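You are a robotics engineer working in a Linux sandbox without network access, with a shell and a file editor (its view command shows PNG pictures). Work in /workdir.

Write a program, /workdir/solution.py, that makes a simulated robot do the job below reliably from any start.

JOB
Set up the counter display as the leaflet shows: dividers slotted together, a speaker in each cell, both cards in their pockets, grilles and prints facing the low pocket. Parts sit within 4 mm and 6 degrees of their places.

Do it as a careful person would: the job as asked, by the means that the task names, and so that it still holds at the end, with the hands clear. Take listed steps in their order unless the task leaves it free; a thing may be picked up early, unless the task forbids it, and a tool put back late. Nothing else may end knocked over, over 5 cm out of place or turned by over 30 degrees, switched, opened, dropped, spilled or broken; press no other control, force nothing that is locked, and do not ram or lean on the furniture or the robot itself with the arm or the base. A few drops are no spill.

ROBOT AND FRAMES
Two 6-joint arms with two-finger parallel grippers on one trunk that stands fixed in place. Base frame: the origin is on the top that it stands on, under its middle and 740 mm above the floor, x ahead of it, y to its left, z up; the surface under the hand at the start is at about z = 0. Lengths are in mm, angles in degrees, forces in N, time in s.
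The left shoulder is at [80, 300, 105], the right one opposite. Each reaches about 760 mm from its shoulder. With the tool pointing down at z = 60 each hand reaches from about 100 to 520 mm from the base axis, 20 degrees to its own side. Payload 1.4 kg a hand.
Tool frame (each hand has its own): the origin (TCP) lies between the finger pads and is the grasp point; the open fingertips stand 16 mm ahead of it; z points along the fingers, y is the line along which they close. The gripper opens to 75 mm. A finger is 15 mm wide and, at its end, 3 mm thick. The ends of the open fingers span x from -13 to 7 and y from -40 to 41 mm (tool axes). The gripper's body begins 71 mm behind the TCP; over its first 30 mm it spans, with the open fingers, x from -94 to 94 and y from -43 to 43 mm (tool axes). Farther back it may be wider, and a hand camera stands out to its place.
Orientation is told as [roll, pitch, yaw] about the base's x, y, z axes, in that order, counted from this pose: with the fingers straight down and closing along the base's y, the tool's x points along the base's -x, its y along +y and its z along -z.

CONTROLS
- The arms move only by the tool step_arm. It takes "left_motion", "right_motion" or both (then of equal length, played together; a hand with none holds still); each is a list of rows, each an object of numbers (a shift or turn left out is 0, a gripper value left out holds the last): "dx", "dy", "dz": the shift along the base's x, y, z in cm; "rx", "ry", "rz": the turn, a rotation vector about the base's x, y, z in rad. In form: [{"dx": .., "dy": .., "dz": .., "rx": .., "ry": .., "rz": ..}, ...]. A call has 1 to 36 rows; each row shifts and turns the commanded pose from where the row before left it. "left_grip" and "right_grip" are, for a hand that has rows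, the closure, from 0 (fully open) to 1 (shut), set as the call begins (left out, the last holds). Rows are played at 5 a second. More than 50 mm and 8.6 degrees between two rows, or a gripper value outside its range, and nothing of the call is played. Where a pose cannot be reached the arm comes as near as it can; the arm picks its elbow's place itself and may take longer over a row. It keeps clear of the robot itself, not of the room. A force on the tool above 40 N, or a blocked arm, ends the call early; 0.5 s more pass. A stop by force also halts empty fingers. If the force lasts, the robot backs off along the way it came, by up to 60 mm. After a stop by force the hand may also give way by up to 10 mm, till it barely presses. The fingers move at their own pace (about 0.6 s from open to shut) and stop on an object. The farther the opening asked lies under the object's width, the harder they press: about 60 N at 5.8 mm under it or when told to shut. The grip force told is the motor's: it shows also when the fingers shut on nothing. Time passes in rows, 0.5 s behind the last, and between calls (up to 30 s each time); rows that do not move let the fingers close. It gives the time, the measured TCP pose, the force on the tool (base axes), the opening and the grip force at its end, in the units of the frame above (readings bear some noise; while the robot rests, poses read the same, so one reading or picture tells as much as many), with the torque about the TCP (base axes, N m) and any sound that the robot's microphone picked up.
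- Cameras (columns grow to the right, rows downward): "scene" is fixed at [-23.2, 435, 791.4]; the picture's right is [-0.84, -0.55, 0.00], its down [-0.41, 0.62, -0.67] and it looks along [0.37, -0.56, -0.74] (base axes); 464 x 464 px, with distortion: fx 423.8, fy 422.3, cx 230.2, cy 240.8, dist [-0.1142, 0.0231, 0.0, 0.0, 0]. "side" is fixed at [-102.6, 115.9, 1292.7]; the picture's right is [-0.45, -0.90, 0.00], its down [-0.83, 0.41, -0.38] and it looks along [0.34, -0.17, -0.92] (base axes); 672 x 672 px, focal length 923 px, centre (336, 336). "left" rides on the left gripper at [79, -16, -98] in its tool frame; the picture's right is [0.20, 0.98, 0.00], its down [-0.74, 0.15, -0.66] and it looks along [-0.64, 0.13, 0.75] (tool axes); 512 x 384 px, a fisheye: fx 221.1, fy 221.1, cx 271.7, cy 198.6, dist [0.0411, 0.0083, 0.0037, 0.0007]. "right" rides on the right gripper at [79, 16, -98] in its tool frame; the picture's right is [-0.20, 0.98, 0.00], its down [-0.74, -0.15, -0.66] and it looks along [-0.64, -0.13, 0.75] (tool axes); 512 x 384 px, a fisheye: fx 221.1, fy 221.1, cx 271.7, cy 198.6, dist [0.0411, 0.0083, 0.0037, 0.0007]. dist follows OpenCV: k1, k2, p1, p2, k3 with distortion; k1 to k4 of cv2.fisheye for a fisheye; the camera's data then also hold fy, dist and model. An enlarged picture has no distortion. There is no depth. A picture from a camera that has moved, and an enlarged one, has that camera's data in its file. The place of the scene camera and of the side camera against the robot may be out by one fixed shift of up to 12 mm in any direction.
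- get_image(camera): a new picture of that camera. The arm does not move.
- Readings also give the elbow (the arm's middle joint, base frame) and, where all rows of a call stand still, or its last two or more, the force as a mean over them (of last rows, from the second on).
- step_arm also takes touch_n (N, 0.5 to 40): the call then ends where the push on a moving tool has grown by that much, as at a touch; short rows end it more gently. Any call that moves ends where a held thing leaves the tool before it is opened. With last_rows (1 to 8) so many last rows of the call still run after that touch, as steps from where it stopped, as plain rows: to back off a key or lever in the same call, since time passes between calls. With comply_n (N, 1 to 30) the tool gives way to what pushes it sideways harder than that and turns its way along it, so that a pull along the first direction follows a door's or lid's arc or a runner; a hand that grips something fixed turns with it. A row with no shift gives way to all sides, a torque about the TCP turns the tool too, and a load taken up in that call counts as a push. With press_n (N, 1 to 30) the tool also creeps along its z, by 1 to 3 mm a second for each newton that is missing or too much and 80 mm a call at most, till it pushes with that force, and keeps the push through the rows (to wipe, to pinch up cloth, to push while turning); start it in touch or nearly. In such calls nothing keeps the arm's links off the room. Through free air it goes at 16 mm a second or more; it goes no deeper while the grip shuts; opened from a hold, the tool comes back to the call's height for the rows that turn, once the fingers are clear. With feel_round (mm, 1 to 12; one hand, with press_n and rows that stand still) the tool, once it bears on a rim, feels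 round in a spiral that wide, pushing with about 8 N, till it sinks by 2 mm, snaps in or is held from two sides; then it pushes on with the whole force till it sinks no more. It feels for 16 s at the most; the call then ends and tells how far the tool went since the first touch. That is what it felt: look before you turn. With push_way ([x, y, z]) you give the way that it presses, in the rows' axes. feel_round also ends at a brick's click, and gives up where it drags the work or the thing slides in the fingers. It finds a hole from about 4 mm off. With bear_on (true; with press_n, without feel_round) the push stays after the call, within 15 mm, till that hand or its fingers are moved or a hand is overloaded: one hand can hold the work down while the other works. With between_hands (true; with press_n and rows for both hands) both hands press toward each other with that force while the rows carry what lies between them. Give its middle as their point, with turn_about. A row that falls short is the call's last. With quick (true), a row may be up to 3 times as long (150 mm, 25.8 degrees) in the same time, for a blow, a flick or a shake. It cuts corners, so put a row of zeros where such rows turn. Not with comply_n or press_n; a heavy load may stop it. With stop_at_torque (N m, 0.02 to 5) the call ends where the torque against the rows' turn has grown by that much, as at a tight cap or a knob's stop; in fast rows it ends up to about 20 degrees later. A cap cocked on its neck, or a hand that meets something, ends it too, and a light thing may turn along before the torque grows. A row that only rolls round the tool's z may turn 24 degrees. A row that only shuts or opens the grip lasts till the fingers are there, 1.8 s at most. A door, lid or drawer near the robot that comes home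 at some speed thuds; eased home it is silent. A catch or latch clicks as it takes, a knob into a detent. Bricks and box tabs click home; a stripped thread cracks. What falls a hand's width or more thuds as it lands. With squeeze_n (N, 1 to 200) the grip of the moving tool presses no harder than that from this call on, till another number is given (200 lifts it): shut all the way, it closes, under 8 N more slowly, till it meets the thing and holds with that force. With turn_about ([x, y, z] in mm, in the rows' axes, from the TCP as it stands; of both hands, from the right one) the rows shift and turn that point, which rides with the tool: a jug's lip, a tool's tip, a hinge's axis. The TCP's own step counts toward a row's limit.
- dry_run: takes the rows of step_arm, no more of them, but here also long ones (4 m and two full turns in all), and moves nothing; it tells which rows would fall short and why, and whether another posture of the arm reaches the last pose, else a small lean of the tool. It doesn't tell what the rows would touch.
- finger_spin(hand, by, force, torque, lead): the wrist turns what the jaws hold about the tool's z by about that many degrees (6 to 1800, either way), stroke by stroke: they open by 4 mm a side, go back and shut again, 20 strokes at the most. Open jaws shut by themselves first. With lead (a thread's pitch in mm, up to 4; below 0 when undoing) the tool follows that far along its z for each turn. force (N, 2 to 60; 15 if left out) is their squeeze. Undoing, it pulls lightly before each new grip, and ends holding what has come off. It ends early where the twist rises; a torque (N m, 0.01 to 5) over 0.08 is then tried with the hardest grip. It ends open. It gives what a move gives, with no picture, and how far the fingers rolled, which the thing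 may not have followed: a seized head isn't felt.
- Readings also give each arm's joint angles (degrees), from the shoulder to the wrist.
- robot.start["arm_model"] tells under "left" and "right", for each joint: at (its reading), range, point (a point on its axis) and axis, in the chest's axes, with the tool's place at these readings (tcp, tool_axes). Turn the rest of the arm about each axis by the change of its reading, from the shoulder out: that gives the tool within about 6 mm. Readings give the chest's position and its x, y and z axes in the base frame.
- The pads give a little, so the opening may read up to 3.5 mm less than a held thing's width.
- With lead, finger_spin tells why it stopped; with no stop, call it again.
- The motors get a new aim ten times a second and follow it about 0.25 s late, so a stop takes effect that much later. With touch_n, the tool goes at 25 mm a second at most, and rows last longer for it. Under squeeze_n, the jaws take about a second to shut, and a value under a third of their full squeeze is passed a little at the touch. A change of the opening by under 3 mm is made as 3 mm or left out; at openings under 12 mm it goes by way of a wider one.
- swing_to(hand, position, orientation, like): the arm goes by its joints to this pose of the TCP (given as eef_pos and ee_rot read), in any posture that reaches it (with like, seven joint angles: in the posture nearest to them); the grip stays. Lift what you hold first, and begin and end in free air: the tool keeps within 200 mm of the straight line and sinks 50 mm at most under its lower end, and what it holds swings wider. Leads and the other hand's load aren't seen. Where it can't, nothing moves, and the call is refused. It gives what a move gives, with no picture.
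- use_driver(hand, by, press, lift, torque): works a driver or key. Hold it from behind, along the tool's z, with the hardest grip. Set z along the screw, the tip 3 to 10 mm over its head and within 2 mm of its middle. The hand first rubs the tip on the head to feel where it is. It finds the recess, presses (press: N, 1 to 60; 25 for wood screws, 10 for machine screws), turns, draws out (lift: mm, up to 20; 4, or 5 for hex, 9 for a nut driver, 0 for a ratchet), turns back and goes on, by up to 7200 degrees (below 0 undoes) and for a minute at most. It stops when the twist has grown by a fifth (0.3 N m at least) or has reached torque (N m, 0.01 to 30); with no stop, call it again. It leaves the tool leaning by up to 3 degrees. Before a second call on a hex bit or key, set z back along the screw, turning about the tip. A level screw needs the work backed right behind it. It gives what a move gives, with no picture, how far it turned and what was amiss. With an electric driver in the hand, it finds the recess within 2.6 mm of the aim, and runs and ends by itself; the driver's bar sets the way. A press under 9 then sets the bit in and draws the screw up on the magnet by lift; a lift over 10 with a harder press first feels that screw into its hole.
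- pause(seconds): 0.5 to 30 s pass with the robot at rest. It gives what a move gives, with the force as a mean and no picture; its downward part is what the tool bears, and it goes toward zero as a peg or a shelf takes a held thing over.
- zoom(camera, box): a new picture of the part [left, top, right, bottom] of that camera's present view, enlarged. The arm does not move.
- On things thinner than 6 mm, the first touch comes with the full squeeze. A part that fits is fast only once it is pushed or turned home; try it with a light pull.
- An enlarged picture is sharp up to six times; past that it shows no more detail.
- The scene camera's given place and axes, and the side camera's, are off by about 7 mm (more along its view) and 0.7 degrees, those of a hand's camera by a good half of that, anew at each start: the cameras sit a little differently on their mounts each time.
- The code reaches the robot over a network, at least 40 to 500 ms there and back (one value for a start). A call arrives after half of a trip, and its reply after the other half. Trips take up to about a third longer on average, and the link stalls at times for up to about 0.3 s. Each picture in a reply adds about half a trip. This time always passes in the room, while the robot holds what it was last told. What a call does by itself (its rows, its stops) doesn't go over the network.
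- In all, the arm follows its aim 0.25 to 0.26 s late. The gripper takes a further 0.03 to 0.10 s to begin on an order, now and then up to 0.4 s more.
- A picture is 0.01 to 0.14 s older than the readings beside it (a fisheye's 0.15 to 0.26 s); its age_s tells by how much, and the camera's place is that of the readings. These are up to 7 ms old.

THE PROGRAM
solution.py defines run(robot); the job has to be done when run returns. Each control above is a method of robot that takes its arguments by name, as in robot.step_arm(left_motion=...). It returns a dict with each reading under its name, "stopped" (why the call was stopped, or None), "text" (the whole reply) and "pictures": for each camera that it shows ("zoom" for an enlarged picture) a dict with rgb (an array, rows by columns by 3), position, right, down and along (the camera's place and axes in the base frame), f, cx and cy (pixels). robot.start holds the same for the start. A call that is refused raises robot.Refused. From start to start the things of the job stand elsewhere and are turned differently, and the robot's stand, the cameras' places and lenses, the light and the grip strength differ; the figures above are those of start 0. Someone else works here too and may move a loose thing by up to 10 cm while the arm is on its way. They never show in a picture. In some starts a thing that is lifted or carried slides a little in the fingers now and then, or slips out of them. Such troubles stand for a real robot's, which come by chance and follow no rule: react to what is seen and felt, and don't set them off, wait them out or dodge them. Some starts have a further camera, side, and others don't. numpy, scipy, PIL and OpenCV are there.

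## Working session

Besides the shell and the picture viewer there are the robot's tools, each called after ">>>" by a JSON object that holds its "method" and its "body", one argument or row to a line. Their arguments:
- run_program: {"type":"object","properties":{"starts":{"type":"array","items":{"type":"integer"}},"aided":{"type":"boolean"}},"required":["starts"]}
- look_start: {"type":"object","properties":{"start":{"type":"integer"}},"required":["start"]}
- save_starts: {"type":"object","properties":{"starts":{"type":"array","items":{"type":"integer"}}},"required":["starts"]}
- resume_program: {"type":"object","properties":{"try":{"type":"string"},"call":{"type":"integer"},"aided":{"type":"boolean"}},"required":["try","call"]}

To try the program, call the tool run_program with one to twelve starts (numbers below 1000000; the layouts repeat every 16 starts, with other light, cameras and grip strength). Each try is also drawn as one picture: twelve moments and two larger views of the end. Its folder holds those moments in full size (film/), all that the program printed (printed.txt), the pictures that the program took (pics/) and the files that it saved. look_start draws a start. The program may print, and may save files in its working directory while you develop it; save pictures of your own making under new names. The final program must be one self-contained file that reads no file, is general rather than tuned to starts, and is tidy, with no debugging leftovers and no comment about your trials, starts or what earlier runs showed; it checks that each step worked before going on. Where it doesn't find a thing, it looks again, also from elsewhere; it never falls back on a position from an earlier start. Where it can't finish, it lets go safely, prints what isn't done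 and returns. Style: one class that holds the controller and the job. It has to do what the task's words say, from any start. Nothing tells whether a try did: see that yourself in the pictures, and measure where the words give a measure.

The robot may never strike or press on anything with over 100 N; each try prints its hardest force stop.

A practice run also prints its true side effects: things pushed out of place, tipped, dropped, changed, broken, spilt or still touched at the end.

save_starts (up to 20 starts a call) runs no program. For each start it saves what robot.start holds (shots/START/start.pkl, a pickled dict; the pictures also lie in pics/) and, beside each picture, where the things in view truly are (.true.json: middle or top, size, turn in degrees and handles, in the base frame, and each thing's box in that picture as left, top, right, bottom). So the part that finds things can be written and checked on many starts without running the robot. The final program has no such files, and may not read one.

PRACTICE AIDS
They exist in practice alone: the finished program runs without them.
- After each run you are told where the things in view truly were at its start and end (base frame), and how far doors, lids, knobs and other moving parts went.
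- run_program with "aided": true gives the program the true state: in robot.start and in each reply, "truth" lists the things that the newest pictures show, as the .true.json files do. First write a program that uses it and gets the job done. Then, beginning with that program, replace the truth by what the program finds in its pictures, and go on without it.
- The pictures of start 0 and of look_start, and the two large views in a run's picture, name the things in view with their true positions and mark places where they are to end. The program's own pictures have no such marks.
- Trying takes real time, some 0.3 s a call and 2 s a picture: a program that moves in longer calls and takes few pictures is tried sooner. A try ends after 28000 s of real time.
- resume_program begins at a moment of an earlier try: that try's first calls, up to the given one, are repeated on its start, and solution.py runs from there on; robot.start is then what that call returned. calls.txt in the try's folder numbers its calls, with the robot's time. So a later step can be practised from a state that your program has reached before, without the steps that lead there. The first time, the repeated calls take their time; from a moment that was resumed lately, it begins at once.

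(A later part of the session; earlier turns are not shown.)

```bash
cd /workdir; cat src/h_job.py
```

```text
    # ------------------------------------------------------------ looking

    def look(self, camera, names):
        """Checks things in a new picture, and gives for those that are there the share of their edges found.

        A holder that hardly shows is told by what it holds. A thing on the table that is not where it should be is
        searched for in the whole picture.
        """
        view, there = self.picture(camera), {}
        for name in names:
            if name in there:
                continue
            parent = self.nodes[name].parent
            if name == 'tray' and self.known(name):
                self.loosen(name, (.3, .3, 0, 0, 0, .15))
            if parent in SIDE and name in self.things:
                self.loosen(name, (.2, .03, .2, .05, .2, .05))
            there[name] = self.track(view, name) if self.known(name) else 0
            if not there[name] and name in HOLDERS and self.known(name):
                self.loosen(name, np.divide(NUDGED, 5))
                there.update({part: self.track(view, part) for part in self.contents(name)})
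                shares = [there[part] for part in self.contents(name) if there[part] is not None]
                there[name] = np.median(shares) if shares else there[name]
            if there[name] == 0 and parent is None:
                there[name] = self.hunt(view, name)
        there = {name: share for name, share in there.items() if share}
        for name in there:
            self.nodes[name].missed = False
        return there

    def near(self, point, distance):
        """The known things around a point, the holders before what they hold."""
        return [name for name in self.things if self.known(name)
                and distance_to(self.model(name), apply(inv(self.pose(name)), point)) < distance]

    def seen(self, hand, names):
        """Looks with this hand's camera, and with the other's too while it watches."""
        names = sorted(set(names), key=self.things.index)
        watched = self.look(OTHER[hand], names) if self.arms[OTHER[hand]].watching else {}
        return watched | {name: max(share, watched.get(name, 0)) for name, share in self.look(hand, names).items()}

    def confirm(self, hand, wanted, around=()):
        """Looks at the things that a step depends on; they have to be there, and about where they were."""
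        before = [self.pose(name) for name in wanted]
        there, other = self.seen(hand, [*wanted, *around]), self.arms[OTHER[hand]]
        if set(wanted) - set(there) and not other.load and not other.watching:
            self.watch(OTHER[hand], wanted)
            there = self.seen(hand, [*wanted, *around])
        for name, T in zip(wanted, before):
            if name not in there:
                self.nodes[name].missed = True
                raise RuntimeError(f'the {name} is not seen where it should be')
            if self.nodes[name].parent not in SIDE and (norm(self.pose(name)[:3, 3] - T[:3, 3]) > 15 or angle_between(self.pose(name), T) > 10):
                raise RuntimeError(f'the {name} has moved')

    def watch(self, hand, names):
        """Takes an empty hand to where its camera shows the most of these things, if there is such a place."""
        distance, azimuth, slope, roll, down, aside = self.rng.uniform((170, 0, 15, 0, -5, -45), (480, 360, 85, 360, 28, 45), (60000, 6)).T
        cameras = shift(*self.middle(*names)) @ turn('z', azimuth) @ turn('y', 90 + slope) @ shift(z=-distance)
        tools = cameras @ turn('z', roll) @ turn('x', -down) @ turn('y', aside) @ self.pose(hand, hand + ' camera')
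        q = ik(hand, tools)
        i = np.flatnonzero((self.margin(hand, q) > 4) & (np.minimum(tools, cameras)[:, 0, 3] > 90) & (tools[:, 0, 3] < self.farthest()))
        i = i[np.argsort((distance + 4 * np.abs(aside))[i] * self.rng.uniform(1, 2, len(i)))]
        i = i[np.minimum(*room(hand, q[i], 75, self.bodies([], []), floor=55)) > 25]
        i = i[np.minimum(*room(hand, q[i], 75, arm_bodies(OTHER[hand], self.joints(OTHER[hand])))) > 45][:32]
        merits = [self.insight(hand, tools[k], names) for k in i]
        if max(merits, default=0) > 0:
            with contextlib.suppress(RuntimeError):
                self.travel(hand, tools[i[np.argmax(merits)]], 75)
                self.arms[hand].watching = names

    def lost(self):
        return [name for name in self.things if not self.known(name) or self.nodes[name].missed and not self.nodes[name].parent]

    def viewpoints(self):
        for reach, height, spin in ((250, 235, 0), (300, 190, 30), (200, 200, -30)):
            for bearings in (((55, 20, -15), (60, 25, -10)), ((85,), (85,))):
                for hand, row in zip(SIDE, bearings):
                    yield from ((hand, looking(hand, bearing, reach, height, 25, spin)) for bearing in row)
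            yield from ((camera, None) for camera in self.fixed)

    def survey(self, at_least=0):
        """Looks from one place after another until all things are found."""
        for count, (camera, T) in enumerate(self.viewpoints()):
            if count >= at_least and not self.lost():
                break
            for name in self.lost() * (count > 8):
                self.nodes[name].fallen = name in SPEAKERS
            if camera in SIDE:
                try:
                    self.park(OTHER[camera])
                    self.travel(camera, T, 75)
                except RuntimeError:
                    continue
            fingers = [camera + ' fingers'] if camera in SIDE and at_least else []
            self.look(camera, fingers + sorted(self.things, key=lambda name: not self.known(name)))

    # ------------------------------------------------------------ handling

    def take(self, hand, name, k):
        """Closes the fingers on a part with its grasp number k."""
        arm, node = self.arms[hand], self.nodes[name]
        G, width = node.kind.grasps[k], node.kind.widths[k]
        self.travel(hand, standoff(self.pose(name) @ G), min(width + 17, 75))
        self.confirm(hand, [name], self.near(self.pose(name)[:3, 3], 80))
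        T = self.pose(name) @ G
        self.glide(hand, between(standoff(T), T, 5)[0], between(standoff(T), T, 5)[2], speed=100)
        self.confirm(hand, [name])
        if norm(self.glide(hand, self.pose(name) @ G, speed=70)[:3]) > 6:
            raise RuntimeError(f'the {hand} hand met something on its way to the {name}')
        self.grip(hand, 0)
        if not width - 4.5 < arm.opening < width + 2:
            self.grip(hand, min(width + 17, 75))
            raise RuntimeError(f'the {hand} hand did not get the {name}')
        arm.load, arm.grasp = name, k
        node.source = node.source if node.parent in SIDE else (node.parent, node.base)
        self.put(name, hand, inv(G), GRIPPED)

    def let_go(self, hand, gape):
        """Opens the fingers and draws them back."""
        arm = self.arms[hand]
        self.grip(hand, self.nodes[arm.load].kind.widths[arm.grasp] + gape)
        arm.load = None
        self.rise(hand)

    def pick(self, move):
        lift = self.lift(move.name)
        self.park(OTHER[move.hand])
        self.take(move.hand, move.name, move.grasp)
        self.glide(move.hand, lift @ self.pose(move.hand), speed=80)
        self.confirm(move.hand, [move.name])

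    def set_down(self, move):
        hand, name, T = move.hand, move.name, move.stop.pose
        self.travel(hand, shift(z=75) @ T @ self.pose(hand, name))
        self.seen(hand, [name, *self.near(T[:3, 3], 120)])
        self.glide(hand, shift(z=8) @ T @ self.pose(hand, name), speed=100)
        self.glide(hand, shift(z=-4) @ T @ self.pose(hand, name), speed=30, trim=0)
        self.put(name, None, T, (3, 3, .3, .1, .1, 2))
        self.snag(name, hand, self.arms[hand].grasp, .3)
        self.let_go(hand, 20)

    def pass_over(self, move):
        giver, taker, name = move.hand, move.stop.taker, move.name
        self.park(taker)
        self.travel(giver, move.stop.pose @ self.pose(giver, name))
        self.confirm(giver, [name])
        self.take(taker, name, move.stop.grasp)
        self.let_go(giver, 17)
        self.park(giver)
        self.confirm(taker, [name])

    def slide(self, name, base):
        """Moves a strip to another pose in the rack or tray that it stands in. Tells whether there is room for that."""
        kind, holder = self.nodes[name].kind, self.nodes[name].parent
        T, goal = self.pose(name), self.pose(holder) @ base
        costs = {hand: kind.costs / 10 + self.nodes[name].snags[hand] + 6 * bool(self.arms[hand].load)
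                 + sum(self.grasp_costs(hand, name, A, kind.grasps, kind.widths + 17, goal @ inv(A), False) for A in (T, goal))
                 for hand in SIDE}
        hand = min(SIDE, key=lambda side: costs[side].min())
        if np.isinf(costs[hand].min()):
            return False
        self.park(OTHER[hand])
        if self.arms[hand].load:
            self.put_away(hand)
            return True
        self.take(hand, name, costs[hand].argmin())
        self.glide(hand, shift(z=1.5 if holder == 'rack' else -1) @ self.pose(holder) @ base @ self.pose(hand, name), speed=50, trim=0)
        self.put(name, holder, base, RACKED if holder == 'rack' else SETTLED)
        self.let_go(hand, 17)
        self.confirm(hand, [name], [holder])
        return True

    def feet(self, move):
        """How far the part's lower corners are from where they are to be let go."""
        corners = self.nodes[move.name].kind.feet
        return apply(inv(self.at_place(move.place)) @ self.pose(move.name) @ inv(move.flip), corners) - corners

    def inside(self, move, height, corner=max):
        """Whether the part's highest (or lowest) lower corner is under this height, within the walls of its place."""
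        feet = self.feet(move)
        return corner(feet[:, 2]) < height and np.abs(feet[:, :2].mean(0)).max() < (6 if move.name in SPEAKERS else 4)

    def tool_for(self, move, height, aside=0, along=0, pitch=0):
        """The tool pose that holds the part at a height over its place, and aside of it along the tray's y and x."""
        return self.at_place(move.place, height, aside, along) @ turn('y', pitch) @ move.flip @ self.pose(move.hand, move.name)

    def wiggle(self, move, height, aside=0, along=0, pitch=0):
        """Circles with a light push, so that an edge that bears on a rim slips in."""
        turns = np.linspace(0, 1, 33)
        spiral = np.r_[(1.5 + 3.5 * turns) * np.exp(8j * np.pi * turns), 0]
        along += spiral.real * (.2 if move.place.pitch else 1)
        self.glide(move.hand, *self.tool_for(move, height, aside + spiral.imag, along, pitch), speed=40, trim=0)

    def bear_down(self, move, aims, corner):
        """Comes down on the rim, and tells whether the part's highest (or lowest) lower corner got past it.

        Where it bears on the rim the soft arm gives way sideways, and the circles make up for that.
        """
        self.glide(move.hand, *(self.tool_for(move, *aim) for aim in aims), speed=20, trim=0)
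        self.report(self.feet(move))
        feet, (height, aside, along, pitch) = self.feet(move), aims[-1]
        if corner(feet[:, 2]) > move.place.depth - 3:
            self.wiggle(move, height + 1, 2 * aside - feet[:, 1].mean(), 2 * along - feet[:, 0].mean(), pitch)
        self.confirm(move.hand, [move.name, 'tray'])
        self.report(self.feet(move))
        return self.inside(move, move.place.depth - 2, corner)

    def come_down(self, move):
        """Brings the part just over the rim, keeping aside of what is taller."""
        place = move.place
        self.glide(move.hand, self.tool_for(move, place.entry - 4, place.aside),
                   self.tool_for(move, place.hover, np.clip(place.aside, -3, 3)), speed=70)

    def enter(self, move, offset, pitch):
        """One try at the rim. A pitched part goes in with its low end first, which is then pushed against its wall."""
        depth, hover, guide, (x, y) = move.place.depth, move.place.hover, move.place.guide, offset - (.7 * pitch, 0)
        for _ in range(3):
            if self.feet(move)[:, 2].mean() > hover + 3:
                self.come_down(move)
            self.glide(move.hand, self.tool_for(move, hover, y, x, pitch), speed=40)
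            self.confirm(move.hand, [move.name, 'tray'])
            self.report(self.feet(move))
            feet = self.feet(move)
            if np.abs(feet[:, :2] - (x, y)).max() < (1.3 if move.name in SPEAKERS else .8) and feet[:, 2].mean() < hover + 3:
                break
        if not pitch:
            return self.bear_down(move, [(depth + 1, y + guide, x, 0), (depth - 6, y + 1.3 * guide, x, 0)], max)
        return (self.bear_down(move, [(depth - 1.5, y, x, pitch)], min)
                and self.bear_down(move, [(depth - 2, 0, 1.2 * pitch, pitch), (depth - 7, 0, 1.2 * pitch, pitch / 4)], max))

    def seat(self, move):
        """Pushes the part home, and tells whether it got there. Beside a speaker the fingers may meet the rim just before."""
        for stuck in (False, True):
            if stuck:
                self.wiggle(move, self.feet(move)[:, 2].mean() - 7)
            self.glide(move.hand, self.tool_for(move, -3), speed=30, trim=0)
            self.confirm(move.hand, [move.name, 'tray'])
            self.report(self.feet(move))
            if self.inside(move, 10 if move.name in SPEAKERS else 3.5):
                return True
        return False

    def insert(self, move):
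        """The hand's own camera sees a flat part edge on, so the other hand watches it go in."""
        hand, name, place, askew = move.hand, move.name, move.place, self.askew(2.5)
        self.park(OTHER[hand])
        self.travel(hand, self.tool_for(move, place.entry, place.aside))
        self.confirm(hand, [name, 'tray'], self.contents('tray'))
        self.nodes[name].source = 'tray', place.pose @ move.flip
        self.come_down(move)
        for attempt, scatter in enumerate((0, 0, .7, 1, 1.5, 2)):
            if attempt % 2 == (name in SPEAKERS):
                self.watch(OTHER[hand], [name, 'tray'])
                self.confirm(hand, [name, 'tray'], self.contents('tray'))
            if name in SPEAKERS and set(self.askew(3.5)) - set(askew):
                return self.rise(hand)
            if self.enter(move, self.rng.normal(0, scatter, 2), place.pitch * (-1) ** attempt) and self.seat(move):
                break
        else:
            raise RuntimeError(f'the {name} does not go in')
        self.assign(name, place)
        self.let_go(hand, place.gape)
        self.check(place, hand)
        self.report(untwist(inv(place.pose @ move.flip) @ self.pose(name, 'tray')))

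    def seat_in(self, name, place):
        """The pose in the tray that a part has in a place; a divider may go in either way round."""
        return min(place.pose @ self.nodes[name].kind.alike, key=lambda T: angle_between(T, self.pose(name, 'tray')))

    def sits(self, name, place):
        seat = self.pose('tray') @ self.seat_in(name, place)
        return (name.startswith(place.kind) and angle_between(self.pose(name), seat) < 6
                and norm(self.middle(name) - apply(seat, self.model(name).middle)) < 4)

    def assign(self, name, place):
        self.put(name, 'tray', self.seat_in(name, place), SETTLED)
        place.part = name

    def check(self, place, hand):
        """Looks whether a part sits in its place, in doubt also from other sides. If not, the place is open again."""
        name, shares = place.part, []
        for side in (None, hand, OTHER[hand]):
            if side:
                self.watch(side, [name, 'tray'])
            shares.append(self.seen(side or hand, ['tray', *self.contents('tray')]).get(name, 0))
            if shares[-1] > .8 and self.sits(name, place):
                return
        if not any(shares) or not self.sits(name, place):
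            place.part = None
            if not any(shares):
                self.lose(name)
            raise RuntimeError(f'the {name} does not sit in its place')

    def put_away(self, hand):
        """Sets the hand's load down on a free spot of the table."""
        name = self.arms[hand].load
        stops, grasp = self.table_stops(name), self.pose(hand, name)
        costs = self.grasp_costs(hand, name, stops, grasp, np.full(len(stops), self.arms[hand].opening + 20), shift(z=75), False)
        if not np.isfinite(costs).any():
            raise RuntimeError(f'there is no spot to set the {name} down')
        self.set_down(Rec(hand=hand, name=name, stop=Rec(pose=stops[costs.argmin()])))

    def report(self, a):
        pass

    # ------------------------------------------------------------ the job

    def loose_parts(self):
        placed = [place.part for step in self.steps for place in step]
        return [name for name in self.things if self.known(name) and name not in placed + HOLDERS]

    def askew(self, limit):
        """A short divider turns easily in its slot till speakers stand on both sides, and then narrows a cell."""
        names = [place.part for place in self.steps[1] if place.part and not all(cell.part for cell in self.steps[2])]
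        return [name for name in names if angle_between(self.nodes[name].base, self.pose(name, 'tray')) > limit]

    def advance(self, places):
        """Makes the next move towards filling these places."""
        names = [arm.load for arm in self.arms.values() if arm.load]
        if set(names) <= set(SPEAKERS) and any(self.slide(name, self.nodes[name].base) for name in self.askew(2.5)):
            return
        if not names:
            places = list(filter(self.awkward, places)) or places
        names = names or [name for name in self.loose_parts() if any(name.startswith(place.kind) for place in places)]
        moves = [move for move in (self.plan(name, places, 0) for name in names) if move and move.cost < 10]
        header = self.nodes['header card']
        if not moves and names == ['long divider'] and self.nodes[names[0]].parent == header.parent == 'rack' and abs(header.base[0, 3]) < 50:
            if self.slide('header card', header.base @ shift(-115 * np.sign(self.pose('rack')[0, 0]))):
                return
        moves = moves or [move for move in (self.plan(name, places, 3) for name in names) if move]
        if not moves:
            raise RuntimeError(f'there is no way to bring in the {places[0].kind}')
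        move = min(moves, key=lambda m: m.cost)
        arm = self.arms[move.hand]
        grasp = arm.grasp if arm.load else move.grasp
        try:
            if not arm.load:
                self.pick(move)
            elif not move.stop:
                self.insert(move)
            elif move.name in SPEAKERS:
                self.set_down(move)
            else:
                self.pass_over(move)
        except RuntimeError:
            self.snag(move.name, move.hand, grasp, 4 if arm.load else .4)
            raise

    def look_again(self, name):
        """Looks from elsewhere for a part that was missed in the rack, the tray or a hand."""
        holder, there = self.nodes[name].parent, {}
        for hand in SIDE:
            if not self.arms[hand].load and name not in there:
                self.watch(hand, [name])
                there = self.look(hand, [holder, name][holder in SIDE:])
        if name in there:
            return
        if holder in SIDE:
            self.put_away(holder)
        if holder in SIDE or holder in there:
            self.lose(name)
        else:
            self.nodes[holder].missed = True

    def slipped(self, hand):
        """A part has left the grip; the fingers may have shut on its knob. It is looked for first at its source."""
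        arm = self.arms[hand]
        node = self.nodes[arm.load]
        self.grip(hand, node.kind.widths[arm.grasp] + 4)
        self.put(arm.load, *node.source, SETTLED if node.source[0] else ANYWHERE)
        node.missed, node.fallen, arm.load = True, arm.load in SPEAKERS, None

    def recover(self):
        """Gets the hands clear, and finds again what has been dropped or moved."""
        for hand, arm in self.arms.items():
            if arm.load:
                self.grip(hand, 0)
                width = self.nodes[arm.load].kind.widths[arm.grasp]
                if arm.opening < max(width / 3, width - 7):
                    self.slipped(hand)
            self.rise(hand)
        for name in self.loose_parts():
            if self.nodes[name].missed and self.nodes[name].parent:
                self.look_again(name)
        self.survey()
        for name, hand in itertools.product(self.loose_parts(), SIDE):
            if not self.nodes[name].parent and self.pose(name)[2, 2] < .99 and not self.arms[hand].load:
                self.watch(hand, [name])
                self.look(hand, [name])
        for place in itertools.chain(*self.steps):
            for name in self.loose_parts():
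                if not place.part and self.nodes[name].parent not in SIDE and self.sits(name, place):
                    self.assign(name, place)

    def prepare(self):
        for hand in SIDE:
            with contextlib.suppress(RuntimeError):
                self.glide(hand, shift(-20, 0, 90) @ self.pose(hand) @ turn('y', -20))
        self.survey(5)

    def inspect(self):
        """Looks the whole display over from both sides; the dividers are hidden by now."""
        for hand in SIDE:
            self.park(OTHER[hand])
            self.watch(hand, ['tray'])
            self.look(hand, ['tray', *self.contents('tray')])
        for place in itertools.chain(*self.steps[2:]):
            if not self.sits(place.part, place):
                self.check(place, 'right')

    def build(self):
        """Goes through the leaflet's steps until the display stands, or too much has gone wrong."""
        troubles, troubled = 0, False
        for _ in range(MOST_MOVES):
            try:
                if troubled:
                    troubled = False
                    self.recover()
                places = next(filter(None, ([place for place in step if not place.part] for step in self.steps)), None)
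                if not places:
                    return self.inspect()
                self.advance(places)
            except RuntimeError as trouble:
                print(f'Trouble: {trouble}.')
                troubles, troubled = troubles + 1, True
                if troubles > MOST_TROUBLES:
                    return

    def finish(self):
        """Gets the hands empty and clear, and tells what isn't done."""
        for hand, arm in self.arms.items():
            with contextlib.suppress(RuntimeError):
                self.rise(hand)
                if arm.load:
                    self.put_away(hand)
        for hand, arm in self.arms.items():
            with contextlib.suppress(RuntimeError):
                if arm.load:
                    self.let_go(hand, 20)
                self.park(hand)
        missing = [place.kind for step in self.steps for place in step if not place.part]
        print('Not in place: ' + ', '.join(missing) + '.' if missing else 'The display is set up.')


def run(robot):
    job = DisplayJob(robot)
    try:
        job.prepare()
        job.build()
    except (robot.Refused, ValueError) as error:
        print(f'Stopped early: {error}')
    job.finish()
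```

```bash
cd /workdir; cat src/d_parts.py src/e_filter.py
```

```text
# ---------------------------------------------------------------- the parts and their places

TILTS = (0, 10, 20, 30, 40, 50, 60, 75, 90, 120, 150)
HALF_TURNS = turn('z', np.array([0, 180]))
ON_ANY_SIDE = np.array([EYE, turn('x', 90), turn('x', -90), turn('y', 90), turn('y', -90)])
LEANING = np.array([side @ turn(axis, angle) for side in ON_ANY_SIDE for axis in 'xyz' for angle in (-45, -22, 22, 45)])
CUBE_TURNS = twist(np.pad(Rotation.create_group('O').as_rotvec(degrees=True), ((0, 0), (3, 0))))


def grasps_on(model, across, tips):
    """Tool poses in a part's frame. The fingers close along y of `across`; their tips are at (x, z, cost)."""
    width = np.abs(across[:3, 1]) @ (model.hi - model.lo)
    grasps = []
    for (x, z, cost), tilt, flip in itertools.product(tips, sorted({180, *TILTS, *(-t for t in TILTS)}), (0, 180)):
        G = across @ shift(x, 0, z) @ turn('y', tilt) @ turn('z', flip) @ DOWN @ shift(z=-TIP)
        palm = np.vstack([palm_balls(hand) for hand in SIDE])
        if ((distance_to(model, apply(G, palm[:, :3])) > palm[:, 3] - 4).all()
                and distance_to(model, apply(G, (0, 0, TIP - 7))) < 0 < distance_to(model, apply(G, (0, 0, TIP - 48)))):
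            grasps.append((G, width, cost))
    return grasps


def resting(model, turns):
    """Poses with these turns at which the model's middle is over the origin, and its lowest point on the table."""
    poses = turns @ shift(*-model.middle)
    return shift(z=-apply(poses, corners_of(model))[..., 2].min(1)) @ poses


def corners_of(model):
    return np.array(list(itertools.product(*zip(model.lo, model.hi))))


def kind(model, grasps, alike=EYE[None]):
    """A kind of part: how it may be held, and how it may be turned without looking different."""
    lo, hi = model.lo, model.hi
    grid = [np.linspace(a, b, 2 + int((b - a) / 25)) for a, b in zip(lo, hi)]
    poses, widths, costs = map(np.array, zip(*grasps)) if grasps else ((),) * 3
    return Rec(model=model, grasps=poses, widths=widths, costs=costs, alike=alike,
               balls=np.array([(*p, 0) for p in itertools.product(*grid)]), feet=corners_of(model)[::2])


def strip_kind(model, xs, zs, lever, **more):
    return kind(model, grasps_on(model, EYE, [(x, z, (x / lever) ** 2) for x in sorted({*xs, *(-x for x in xs)}) for z in zs]), **more)


def speaker_kind(paint):
    model = speaker_shape(paint)
    tips = [(0, 31, 0), (0, 39.5, .3), (0, 44, .6)]
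    return kind(model, grasps_on(model, EYE, tips) + grasps_on(model, turn('z', 90), [(x, z, c + .4) for x, z, c in tips]))


KINDS = {
    'tray': kind(tray_shape(), []),
    'rack': kind(rack_shape(), []),
    'long divider': strip_kind(divider_shape(110, (-35.75, 35.75), True, WHITE), (0, 15, 60, 95), (16,), 20, alike=HALF_TURNS),
    'short divider': strip_kind(divider_shape(57.5, (0,), False, BROWN), (14, 24, 44), (16,), 25, alike=HALF_TURNS),
    'header card': strip_kind(card_shape(100, [(65, 135, ORANGE), (0, 65, NAVY)]), (0, 40, 80), (25, 70, 110), 50),
    'price card': strip_kind(card_shape(45, [(0, 36, GOLD)]), (0, 32), (12, 27), 30),
    **{colour + ' speaker': speaker_kind(paint) for colour, paint in PAINTS.items()}}

IN_RACK = {'header card': shift(0, 48, 6), 'price card': shift(65, -16, 6), 'long divider': shift(0, 16, 6),
           'short divider 1': shift(-71, -48, 6), 'short divider 2': shift(71, -48, 6)}
HOLDERS = ['tray', 'rack']
SPEAKERS = [f'{colour} speaker {k}' for colour in PAINTS for k in (1, 2)]


def place(kind_name, pose, depth, entry, aside, guide, gape, pitch=0, release=EYE):
    """A place in the tray. Its part is let go at `release` from its pose, and is then `depth` below the rim.

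    The part comes in from `entry` above that, and on its way down keeps `aside` (along the tray's y) of taller things.
    It passes the rim pushed by `guide` against a wall that stands higher, or with one end lower by a `pitch`.
    To let go, the fingers open by `gape`.
    """
    return Rec(kind=kind_name, pose=pose, release=pose @ release, depth=depth, entry=entry, aside=aside, guide=guide, gape=gape,
               pitch=pitch, hover=depth + min(depth / 2, 7) + pitch / 2, part=None)


def steps():
    """The places, by the leaflet's steps."""
    return [[place('long divider', shift(z=FLOOR), 26, 60, 0, 0, 15, 2.3)],
            [place('short divider', shift(x, 0, FLOOR) @ turn('z', 90), 26, 60, -3, 2, 15) for x in (-35.75, 35.75)],
            *([place(colour + ' speaker', shift(x, y, FLOOR), 26, 82, -3, guide, 4) for colour, x in zip(PAINTS, (-71.8, 0, 71.8))]
              for y, guide in ((29.8, 1), (-29.8, 0))),
            [place('header card', shift(0, 63.2, FLOOR), 38, 56, 14, 0, 15, 2.3)],
            [place('price card', shift(0, -63.2, FLOOR), 8, 50, -9, 2, 4.5, 0, shift(z=10) @ turn('x', 6) @ shift(z=-4))]]


def air_stops(model, farthest):
    """Poses between the arms at which a part may change hands."""
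    x, y, z, yaw, pitch, roll = np.random.default_rng(0).uniform((200, -90, 150, 0, -40, -50), (370, 90, 260, 360, 40, 50), (1200, 6)).T
    poses = shift(x, y, z) @ turn('z', yaw) @ turn('x', roll) @ turn('y', pitch) @ shift(*-model.middle)
    points = apply(poses, model.points[::10])
    return poses[(points[..., 2].min(1) > 100) & (points[..., 0].max(1) < farthest)]


def hands_apart(giver, given, taken):
    """The room between the two hands for each pair of grasps on one part."""
    a, b = (np.vstack([finger_balls(10)[::3], palm_balls(hand)]) for hand in (giver, OTHER[giver]))
    theirs, radii = apply(taken, b[:, :3]).reshape(-1, 3), np.tile(b[:, 3], len(taken))
    return np.array([((cdist(apply(G, a[:, :3]), theirs) - a[:, 3:]).min(0) - radii).reshape(len(taken), -1).min(1) for G in given])


def barrier(margin, enough):
    """A cost that is nothing for enough margin, and endless for none."""
    return np.where(margin > 0, np.maximum(enough / np.maximum(margin, 1e-3) - 1, 0), np.inf)


# ---------------------------------------------------------------- the controller and the job

# Standard deviations: per joint, or of x, y, z and the turns about them.
JOINT_ZERO = (2, 2, 2, 2, 2, 2)
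JOINT_PLAY = np.array([.22, .25, .25, .3, .3, .3])
ANYWHERE = (40, 40, .3, .1, .1, 20)
TOPPLED = (40, 40, 30, 20, 20, 20)
NUDGED = (5, 5, 0, 0, 0, 3)
SETTLED = (1, 1, 2, 1, 1, 1.5)
SWIVELLED = (1, 1, 2, 1, 1, 4)
RACKED = (3, .3, .2, .3, .1, .2)
GRIPPED = (2.5, .3, 2.5, 1.2, 3, .7)

PLAY_SPAN = np.array([7, 25, 25, 25, 25, 25])
FRICTION = np.array([.2, .55, .45, .3, .3, .3])
BACKLASH = np.array([.16, 0, 0, 0, 0, 0])
MOST_MOVES, MOST_TROUBLES = 90, 15
HAND_ZOOM = [110, 0, 410, 300]
WATCH_RADIUS = 115


class DisplayJob:
    """The controller and the job. A step that goes wrong raises RuntimeError, and is then planned anew."""

    def __init__(self, robot):
        self.robot, self.steps, self.rng = robot, steps(), np.random.default_rng(0)
        self.x, self.P, self.nodes, self.arms, self.last_camera = np.zeros(0), np.zeros((0, 0)), {}, {}, None
        pictures = robot.start['pictures']
        for hand in SIDE:
            T = read_pose(robot.start, hand)
            self.arms[hand] = Rec(read=ik(hand, T), command=T, slack=np.zeros(6), opening=robot.start[hand + '_grip_width'],
                                  zero=self.grow(JOINT_ZERO), play=self.grow(JOINT_PLAY), load=None, grasp=None, watching=None)
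            self.add(hand + ' camera', hand, inv(T) @ camera_pose(pictures[hand]), (2.5, 2.5, 4, .4, .4, .4))
            self.add(hand + ' fingers', hand, EYE, (.2, .1, .2, .1, .1, .1))
        self.fixed = {camera: [0, 0, *p['rgb'].shape[1::-1]] for camera, p in pictures.items() if camera not in SIDE}
        for camera in self.fixed:
            self.add(camera + ' camera', None, camera_pose(pictures[camera]), (20, 20, 20, 2, 2, 2))
        self.things = [*HOLDERS, *IN_RACK, *SPEAKERS]
        for name in self.things:
            self.add(name, *(('rack', IN_RACK[name], RACKED) if name in IN_RACK else (None, None, ANYWHERE)))

    # ------------------------------------------------------------ what is where

    def grow(self, sigmas):
        """Adds six unknowns to the filter."""
        block = slice(len(self.x), len(self.x) + 6)
        self.x, self.P = np.pad(self.x, (0, 6)), np.pad(self.P, (0, 6))
        self.P[block, block] = np.diag(sigmas) ** 2
        return block

    def add(self, name, parent, base, sigmas):
        """A node stands at base, times a twist in the filter, in its parent's frame. Without a base it is lost."""
        kind = KINDS.get(name.rstrip(' 12'))
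        self.nodes[name] = Rec(parent=parent, base=base, block=self.grow(sigmas), kind=kind, missed=False, fallen=False, source=None,
                               snags=kind and {hand: np.zeros(len(kind.grasps)) for hand in SIDE})

    def put(self, name, parent, base, sigmas):
        node = self.nodes[name]
        node.parent, node.base = parent, base
        self.x[node.block] = self.P[node.block] = self.P[:, node.block] = 0
        self.loosen(name, sigmas)

    def lose(self, name):
        node = self.nodes[name]
        node.parent, node.base, node.fallen = None, None, name in SPEAKERS

    def doubt(self, name, sigmas):
        """The covariance of a node's twist for moves along its parent's axes. A held thing turns about the fingertips."""
        node = self.nodes[name]
        A = adjoint(inv(node.base) @ shift(*((0, 0, TIP - 5) if node.parent in SIDE else node.base[:3, 3])))
        return A @ np.diag(sigmas) ** 2 @ A.T

    def loosen(self, name, sigmas):
        block = self.nodes[name].block
        self.P[block, block] += self.doubt(name, sigmas)

    def joints(self, hand):
        arm = self.arms[hand]
        return arm.read + arm.slack + self.x[arm.zero] + self.x[arm.play]

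    def locate(self, name):
        """The world pose of a node or a hand, and how its twist in the world depends on the filter's unknowns."""
        if name is None or name in SIDE:
            J = np.zeros((6, len(self.x)))
            if name is None:
                return EYE, J
            frames, s = links(name, self.joints(name)), SIDE[name]
            axes = [adjoint(F)[:, k] * sign for F, k, sign in zip(frames, (5, 4, 4, 4, 3, 5), (s, 1, 1, 1, -s, -s))]
            J[:, self.arms[name].zero] = J[:, self.arms[name].play] = np.transpose(axes)
            return frames[-1], J
        node = self.nodes[name]
        T, J = self.locate(node.parent)
        T = T @ node.base @ twist(self.x[node.block])
        J[:, node.block] = adjoint(T)
        return T, J

    def pose(self, name, seen_from=None):
        return inv(self.locate(seen_from)[0]) @ self.locate(name)[0]

    def relative(self, camera, name):
        """A thing's pose in a camera's frame, how its twist depends on the unknowns, and that twist's covariance."""
        (C, by_camera), (T, by_thing) = self.locate(camera), self.locate(name)
        H = adjoint(inv(T)) @ (by_thing - by_camera)
        return inv(C) @ T, H, H @ self.P @ H.T

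    def known(self, name):
        node = self.nodes.get(name)
        return node is None or node.base is not None and self.known(node.parent)

    def contents(self, name):
        return [thing for thing in self.things if self.nodes[thing].parent == name]

    def model(self, name):
        node = self.nodes[name]
        return node.kind.model if node.kind else fingers_shape(round(max(self.arms[node.parent].opening, 0), 1))

    def bodies(self, skip=(), hands=SIDE):
        """The shapes and world poses of all known things and of the robot."""
        names = [*self.things, *(hand + ' fingers' for hand in hands)]
        bodies = [(self.model(name), self.pose(name)) for name in names if name not in skip and self.known(name)]
        return bodies + [body for hand in hands for body in arm_bodies(hand, self.joints(hand))] + [(TRUNK, EYE)]

    def note_joints(self, hand, read):
        """The part of a joint's error that is not constant is forgotten as the joint turns."""
        arm = self.arms[hand]
        keep = np.exp(-np.abs(read - arm.read) / PLAY_SPAN)
        self.x[arm.play] *= keep
        self.P[arm.play] *= keep[:, None]
        self.P[:, arm.play] *= keep
        self.P[arm.play, arm.play] += np.diag(JOINT_PLAY ** 2 * (1 - keep ** 2))
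        arm.slack, arm.read = np.clip(arm.slack - read + arm.read, -BACKLASH, BACKLASH), read

    def surprise(self, view, name, found):
        """The squared Mahalanobis distance of a fitted pose from the expected one."""
        T, _, spread = self.relative(view.camera, name)
        miss = found.offset - untwist(inv(found.pose) @ T)
        return miss @ np.linalg.solve(spread + found.spread, miss)

    def update(self, view, name, found):
        before = self.x.copy()
        for _ in range(3):
            T, H, spread = self.relative(view.camera, name)
            gain = self.P @ H.T @ inv(spread + found.spread)
            self.x = before + gain @ (found.offset - untwist(inv(found.pose) @ T) - H @ (before - self.x))
        P = self.P - gain @ H @ self.P
        self.P = (P + P.T) / 2

    # ------------------------------------------------------------ seeing

    def middle(self, *names):
        return np.mean([apply(self.pose(name), self.model(name).middle) for name in names], 0)

    def zoom_box(self, hand):
        """The part of a hand's fisheye picture that shows the things that it watches, or else its fingers."""
        names, lens = self.arms[hand].watching, self.robot.start['pictures'][hand]
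        if not names or not all(map(self.known, names)):
            return HAND_ZOOM
        point = apply(inv(self.pose(hand + ' camera')), self.middle(*names))
        half = np.clip(lens['f'] * np.arctan(WATCH_RADIUS / norm(point)), 45, 110)
        centre = (lens['cx'], lens['cy']) + lens['f'] * np.arccos(point[2] / norm(point)) * point[:2] / norm(point[:2])
        centre = np.clip(centre, half, np.array(lens['rgb'].shape[1::-1]) - half)
        return np.r_[centre - half, centre + half].round().astype(int).tolist()

    def picture(self, camera):
        box = self.fixed.get(camera) or self.zoom_box(camera)
        picture = self.robot.zoom(camera=camera, box=box)['pictures']['zoom']
        if camera in SIDE:
            self.note_joints(camera, ik(camera, camera_pose(picture) @ inv(self.nodes[camera + ' camera'].base)))
        view = Rec(camera=camera + ' camera', image=np.asarray(picture['rgb'], np.float32), f=picture['f'],
                   centre=np.array([picture['cx'], picture['cy']]) - .5, up=self.pose(camera + ' camera')[2, :3])
        self.last_camera = view.camera
        return view

    def others(self, view, skip):
        back = inv(self.pose(view.camera))
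        return [(model, back @ T) for model, T in self.bodies(skip)]

    def insight(self, hand, tool, names):
        """How much the hand's camera would show of these things from a tool pose, beyond what the last picture did."""
        camera = tool @ self.pose(hand + ' camera', hand)
        back, merit = inv(camera), 1
        point = apply(back, self.middle(*names))
        f = 256 * point[2] / WATCH_RADIUS
        view = Rec(image=np.empty((512, 512, 0)), f=f, centre=256 - f * point[:2] / point[2], up=camera[2, :3])
        for name in names:
            others = self.bodies([name], [OTHER[hand]]) + [(fingers_shape(75), tool), (PALM, tool)]
            edge = outline(view, self.model(name), back @ self.pose(name), [(model, back @ T) for model, T in others])
            J = slopes(view, edge, back @ self.pose(name))[edge.strong]
            gain = np.linalg.slogdet(np.eye(6) + self.relative(self.last_camera, name)[2] @ J.T @ J)[1]
            merit *= gain * min(14 * len(J) / len(self.model(name).points), 1)
        return merit

    def track(self, view, name):
        """Fits a thing near where it should be. Gives the share of its edges found, 0 if it isn't there, or None if out of sight."""
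        parent = self.nodes[name].parent
        leeway = GRIPPED if parent in SIDE else NUDGED if not parent else SWIVELLED if name.startswith('short') else SETTLED
        prior, _, spread = self.relative(view.camera, name)
        model, others = self.model(name), self.others(view, [name])
        found = fit(view, model, prior, spread + self.doubt(name, leeway) / 100, others)
        if found is None:
            return None
        if parent not in SIDE and np.trace(spread[:3, :3]) > 9 ** 2:
            return 0
        for width, enough in ((1, .97), (9, .8))[:2 if parent else 1]:
            if found.share < enough and name in self.things:
                wider = fit(view, model, prior, spread + self.doubt(name, leeway) * width, others)
                if wider and wider.share > found.share + .03 * width ** .5:
                    found = wider
        least = max(.68, .95 - found.count / 750) if name in HOLDERS else .45 if parent in SIDE and name in SPEAKERS else .6
        if found.share < least or found.paint < (.85 if self.nodes[name].fallen and not parent else .25):
            return 0
        for width in (1, 3):
            if name in self.things and self.surprise(view, name, found) > 30:
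                self.loosen(name, np.multiply(leeway, width))
        if self.surprise(view, name, found) > 60:
            return 0
        self.update(view, name, found)
        return found.share

    def possible(self, name, poses):
        """Whether a thing could rest at these poses: on or just over the table, and not inside another thing."""
        middle = apply(poses, self.model(name).middle)
        rivals = [t for t in self.things if self.known(t) and name not in (t, self.nodes[t].parent) and (t in SPEAKERS or not self.nodes[t].parent)]
        free = [distance_to(self.model(t), apply(inv(self.pose(t)), middle)) > 15 for t in rivals]
        return np.all([*(middle > (0, -560, 5)).T, *(middle < (750, 560, 125)).T, *free], 0)

    def hunt(self, view, name):
        """Searches a whole picture for a thing that rests on the table, with all that it holds.

        A fallen speaker may lie any way up. It is nearly a cube, so all the turns of a cube are tried on it.
        """
        node, group = self.nodes[name], [name, *self.contents(name)]
        members = [(self.model(thing), EYE if thing == name else self.nodes[thing].base) for thing in group]
        model = joined(members[1:] + members[:1] if name == 'rack' else members) if group[1:] else self.model(name)
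        (camera, by_camera), others = self.locate(view.camera), self.others(view, group)
        sigmas = TOPPLED if node.fallen else ANYWHERE

        def refine(T):
            H, A = adjoint(inv(T)) @ by_camera, adjoint(inv(T) @ shift(*T[:3, 3]))
            spread, found = H @ self.P @ H.T + A @ np.diag(sigmas) ** 2 @ A.T, None
            for _ in range(3):
                found = fit(view, model, inv(camera) @ T, spread, others, found and found.pose)
                if not found or not .35 < found.share < .87:
                    break
            return found if found and self.possible(name, camera @ found.pose) else None

        ways = [EYE[None]] + [resting(model, ON_ANY_SIDE), resting(model, LEANING), shift(z=45) @ resting(model, LEANING)] * node.fallen
        guesses = [guess for rests in ways for guess in search(view, camera, model, rests, others, functools.partial(self.possible, name))[:3]]
        fits = [(found.share + (found.paint + score) / 3, T, found) for score, T in guesses if score > .25 and (found := refine(T))]
        if node.fallen and fits:
            turns = camera @ max(fits, key=itemgetter(0))[2].pose @ shift(z=BODY_MIDDLE) @ CUBE_TURNS @ shift(z=-BODY_MIDDLE)
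            favoured = .1 * (angle_between(turns, self.pose(name)) < 25) if self.known(name) else np.zeros(len(turns))
            fits = [(found.share + found.paint + bonus, camera @ found.pose, found) for T, bonus in zip(turns, favoured) if (found := refine(T))]
        fits = [(merit, T, found) for merit, T, found in fits if found.share > .78 and found.paint > .4 and found.count > 80]
        if not fits:
            return 0
        _, T, found = max(fits, key=itemgetter(0))
        if node.parent or not self.known(name) or self.surprise(view, name, found) > 30:
            self.put(name, None, T, sigmas)
        self.update(view, name, found)
        return found.share
```

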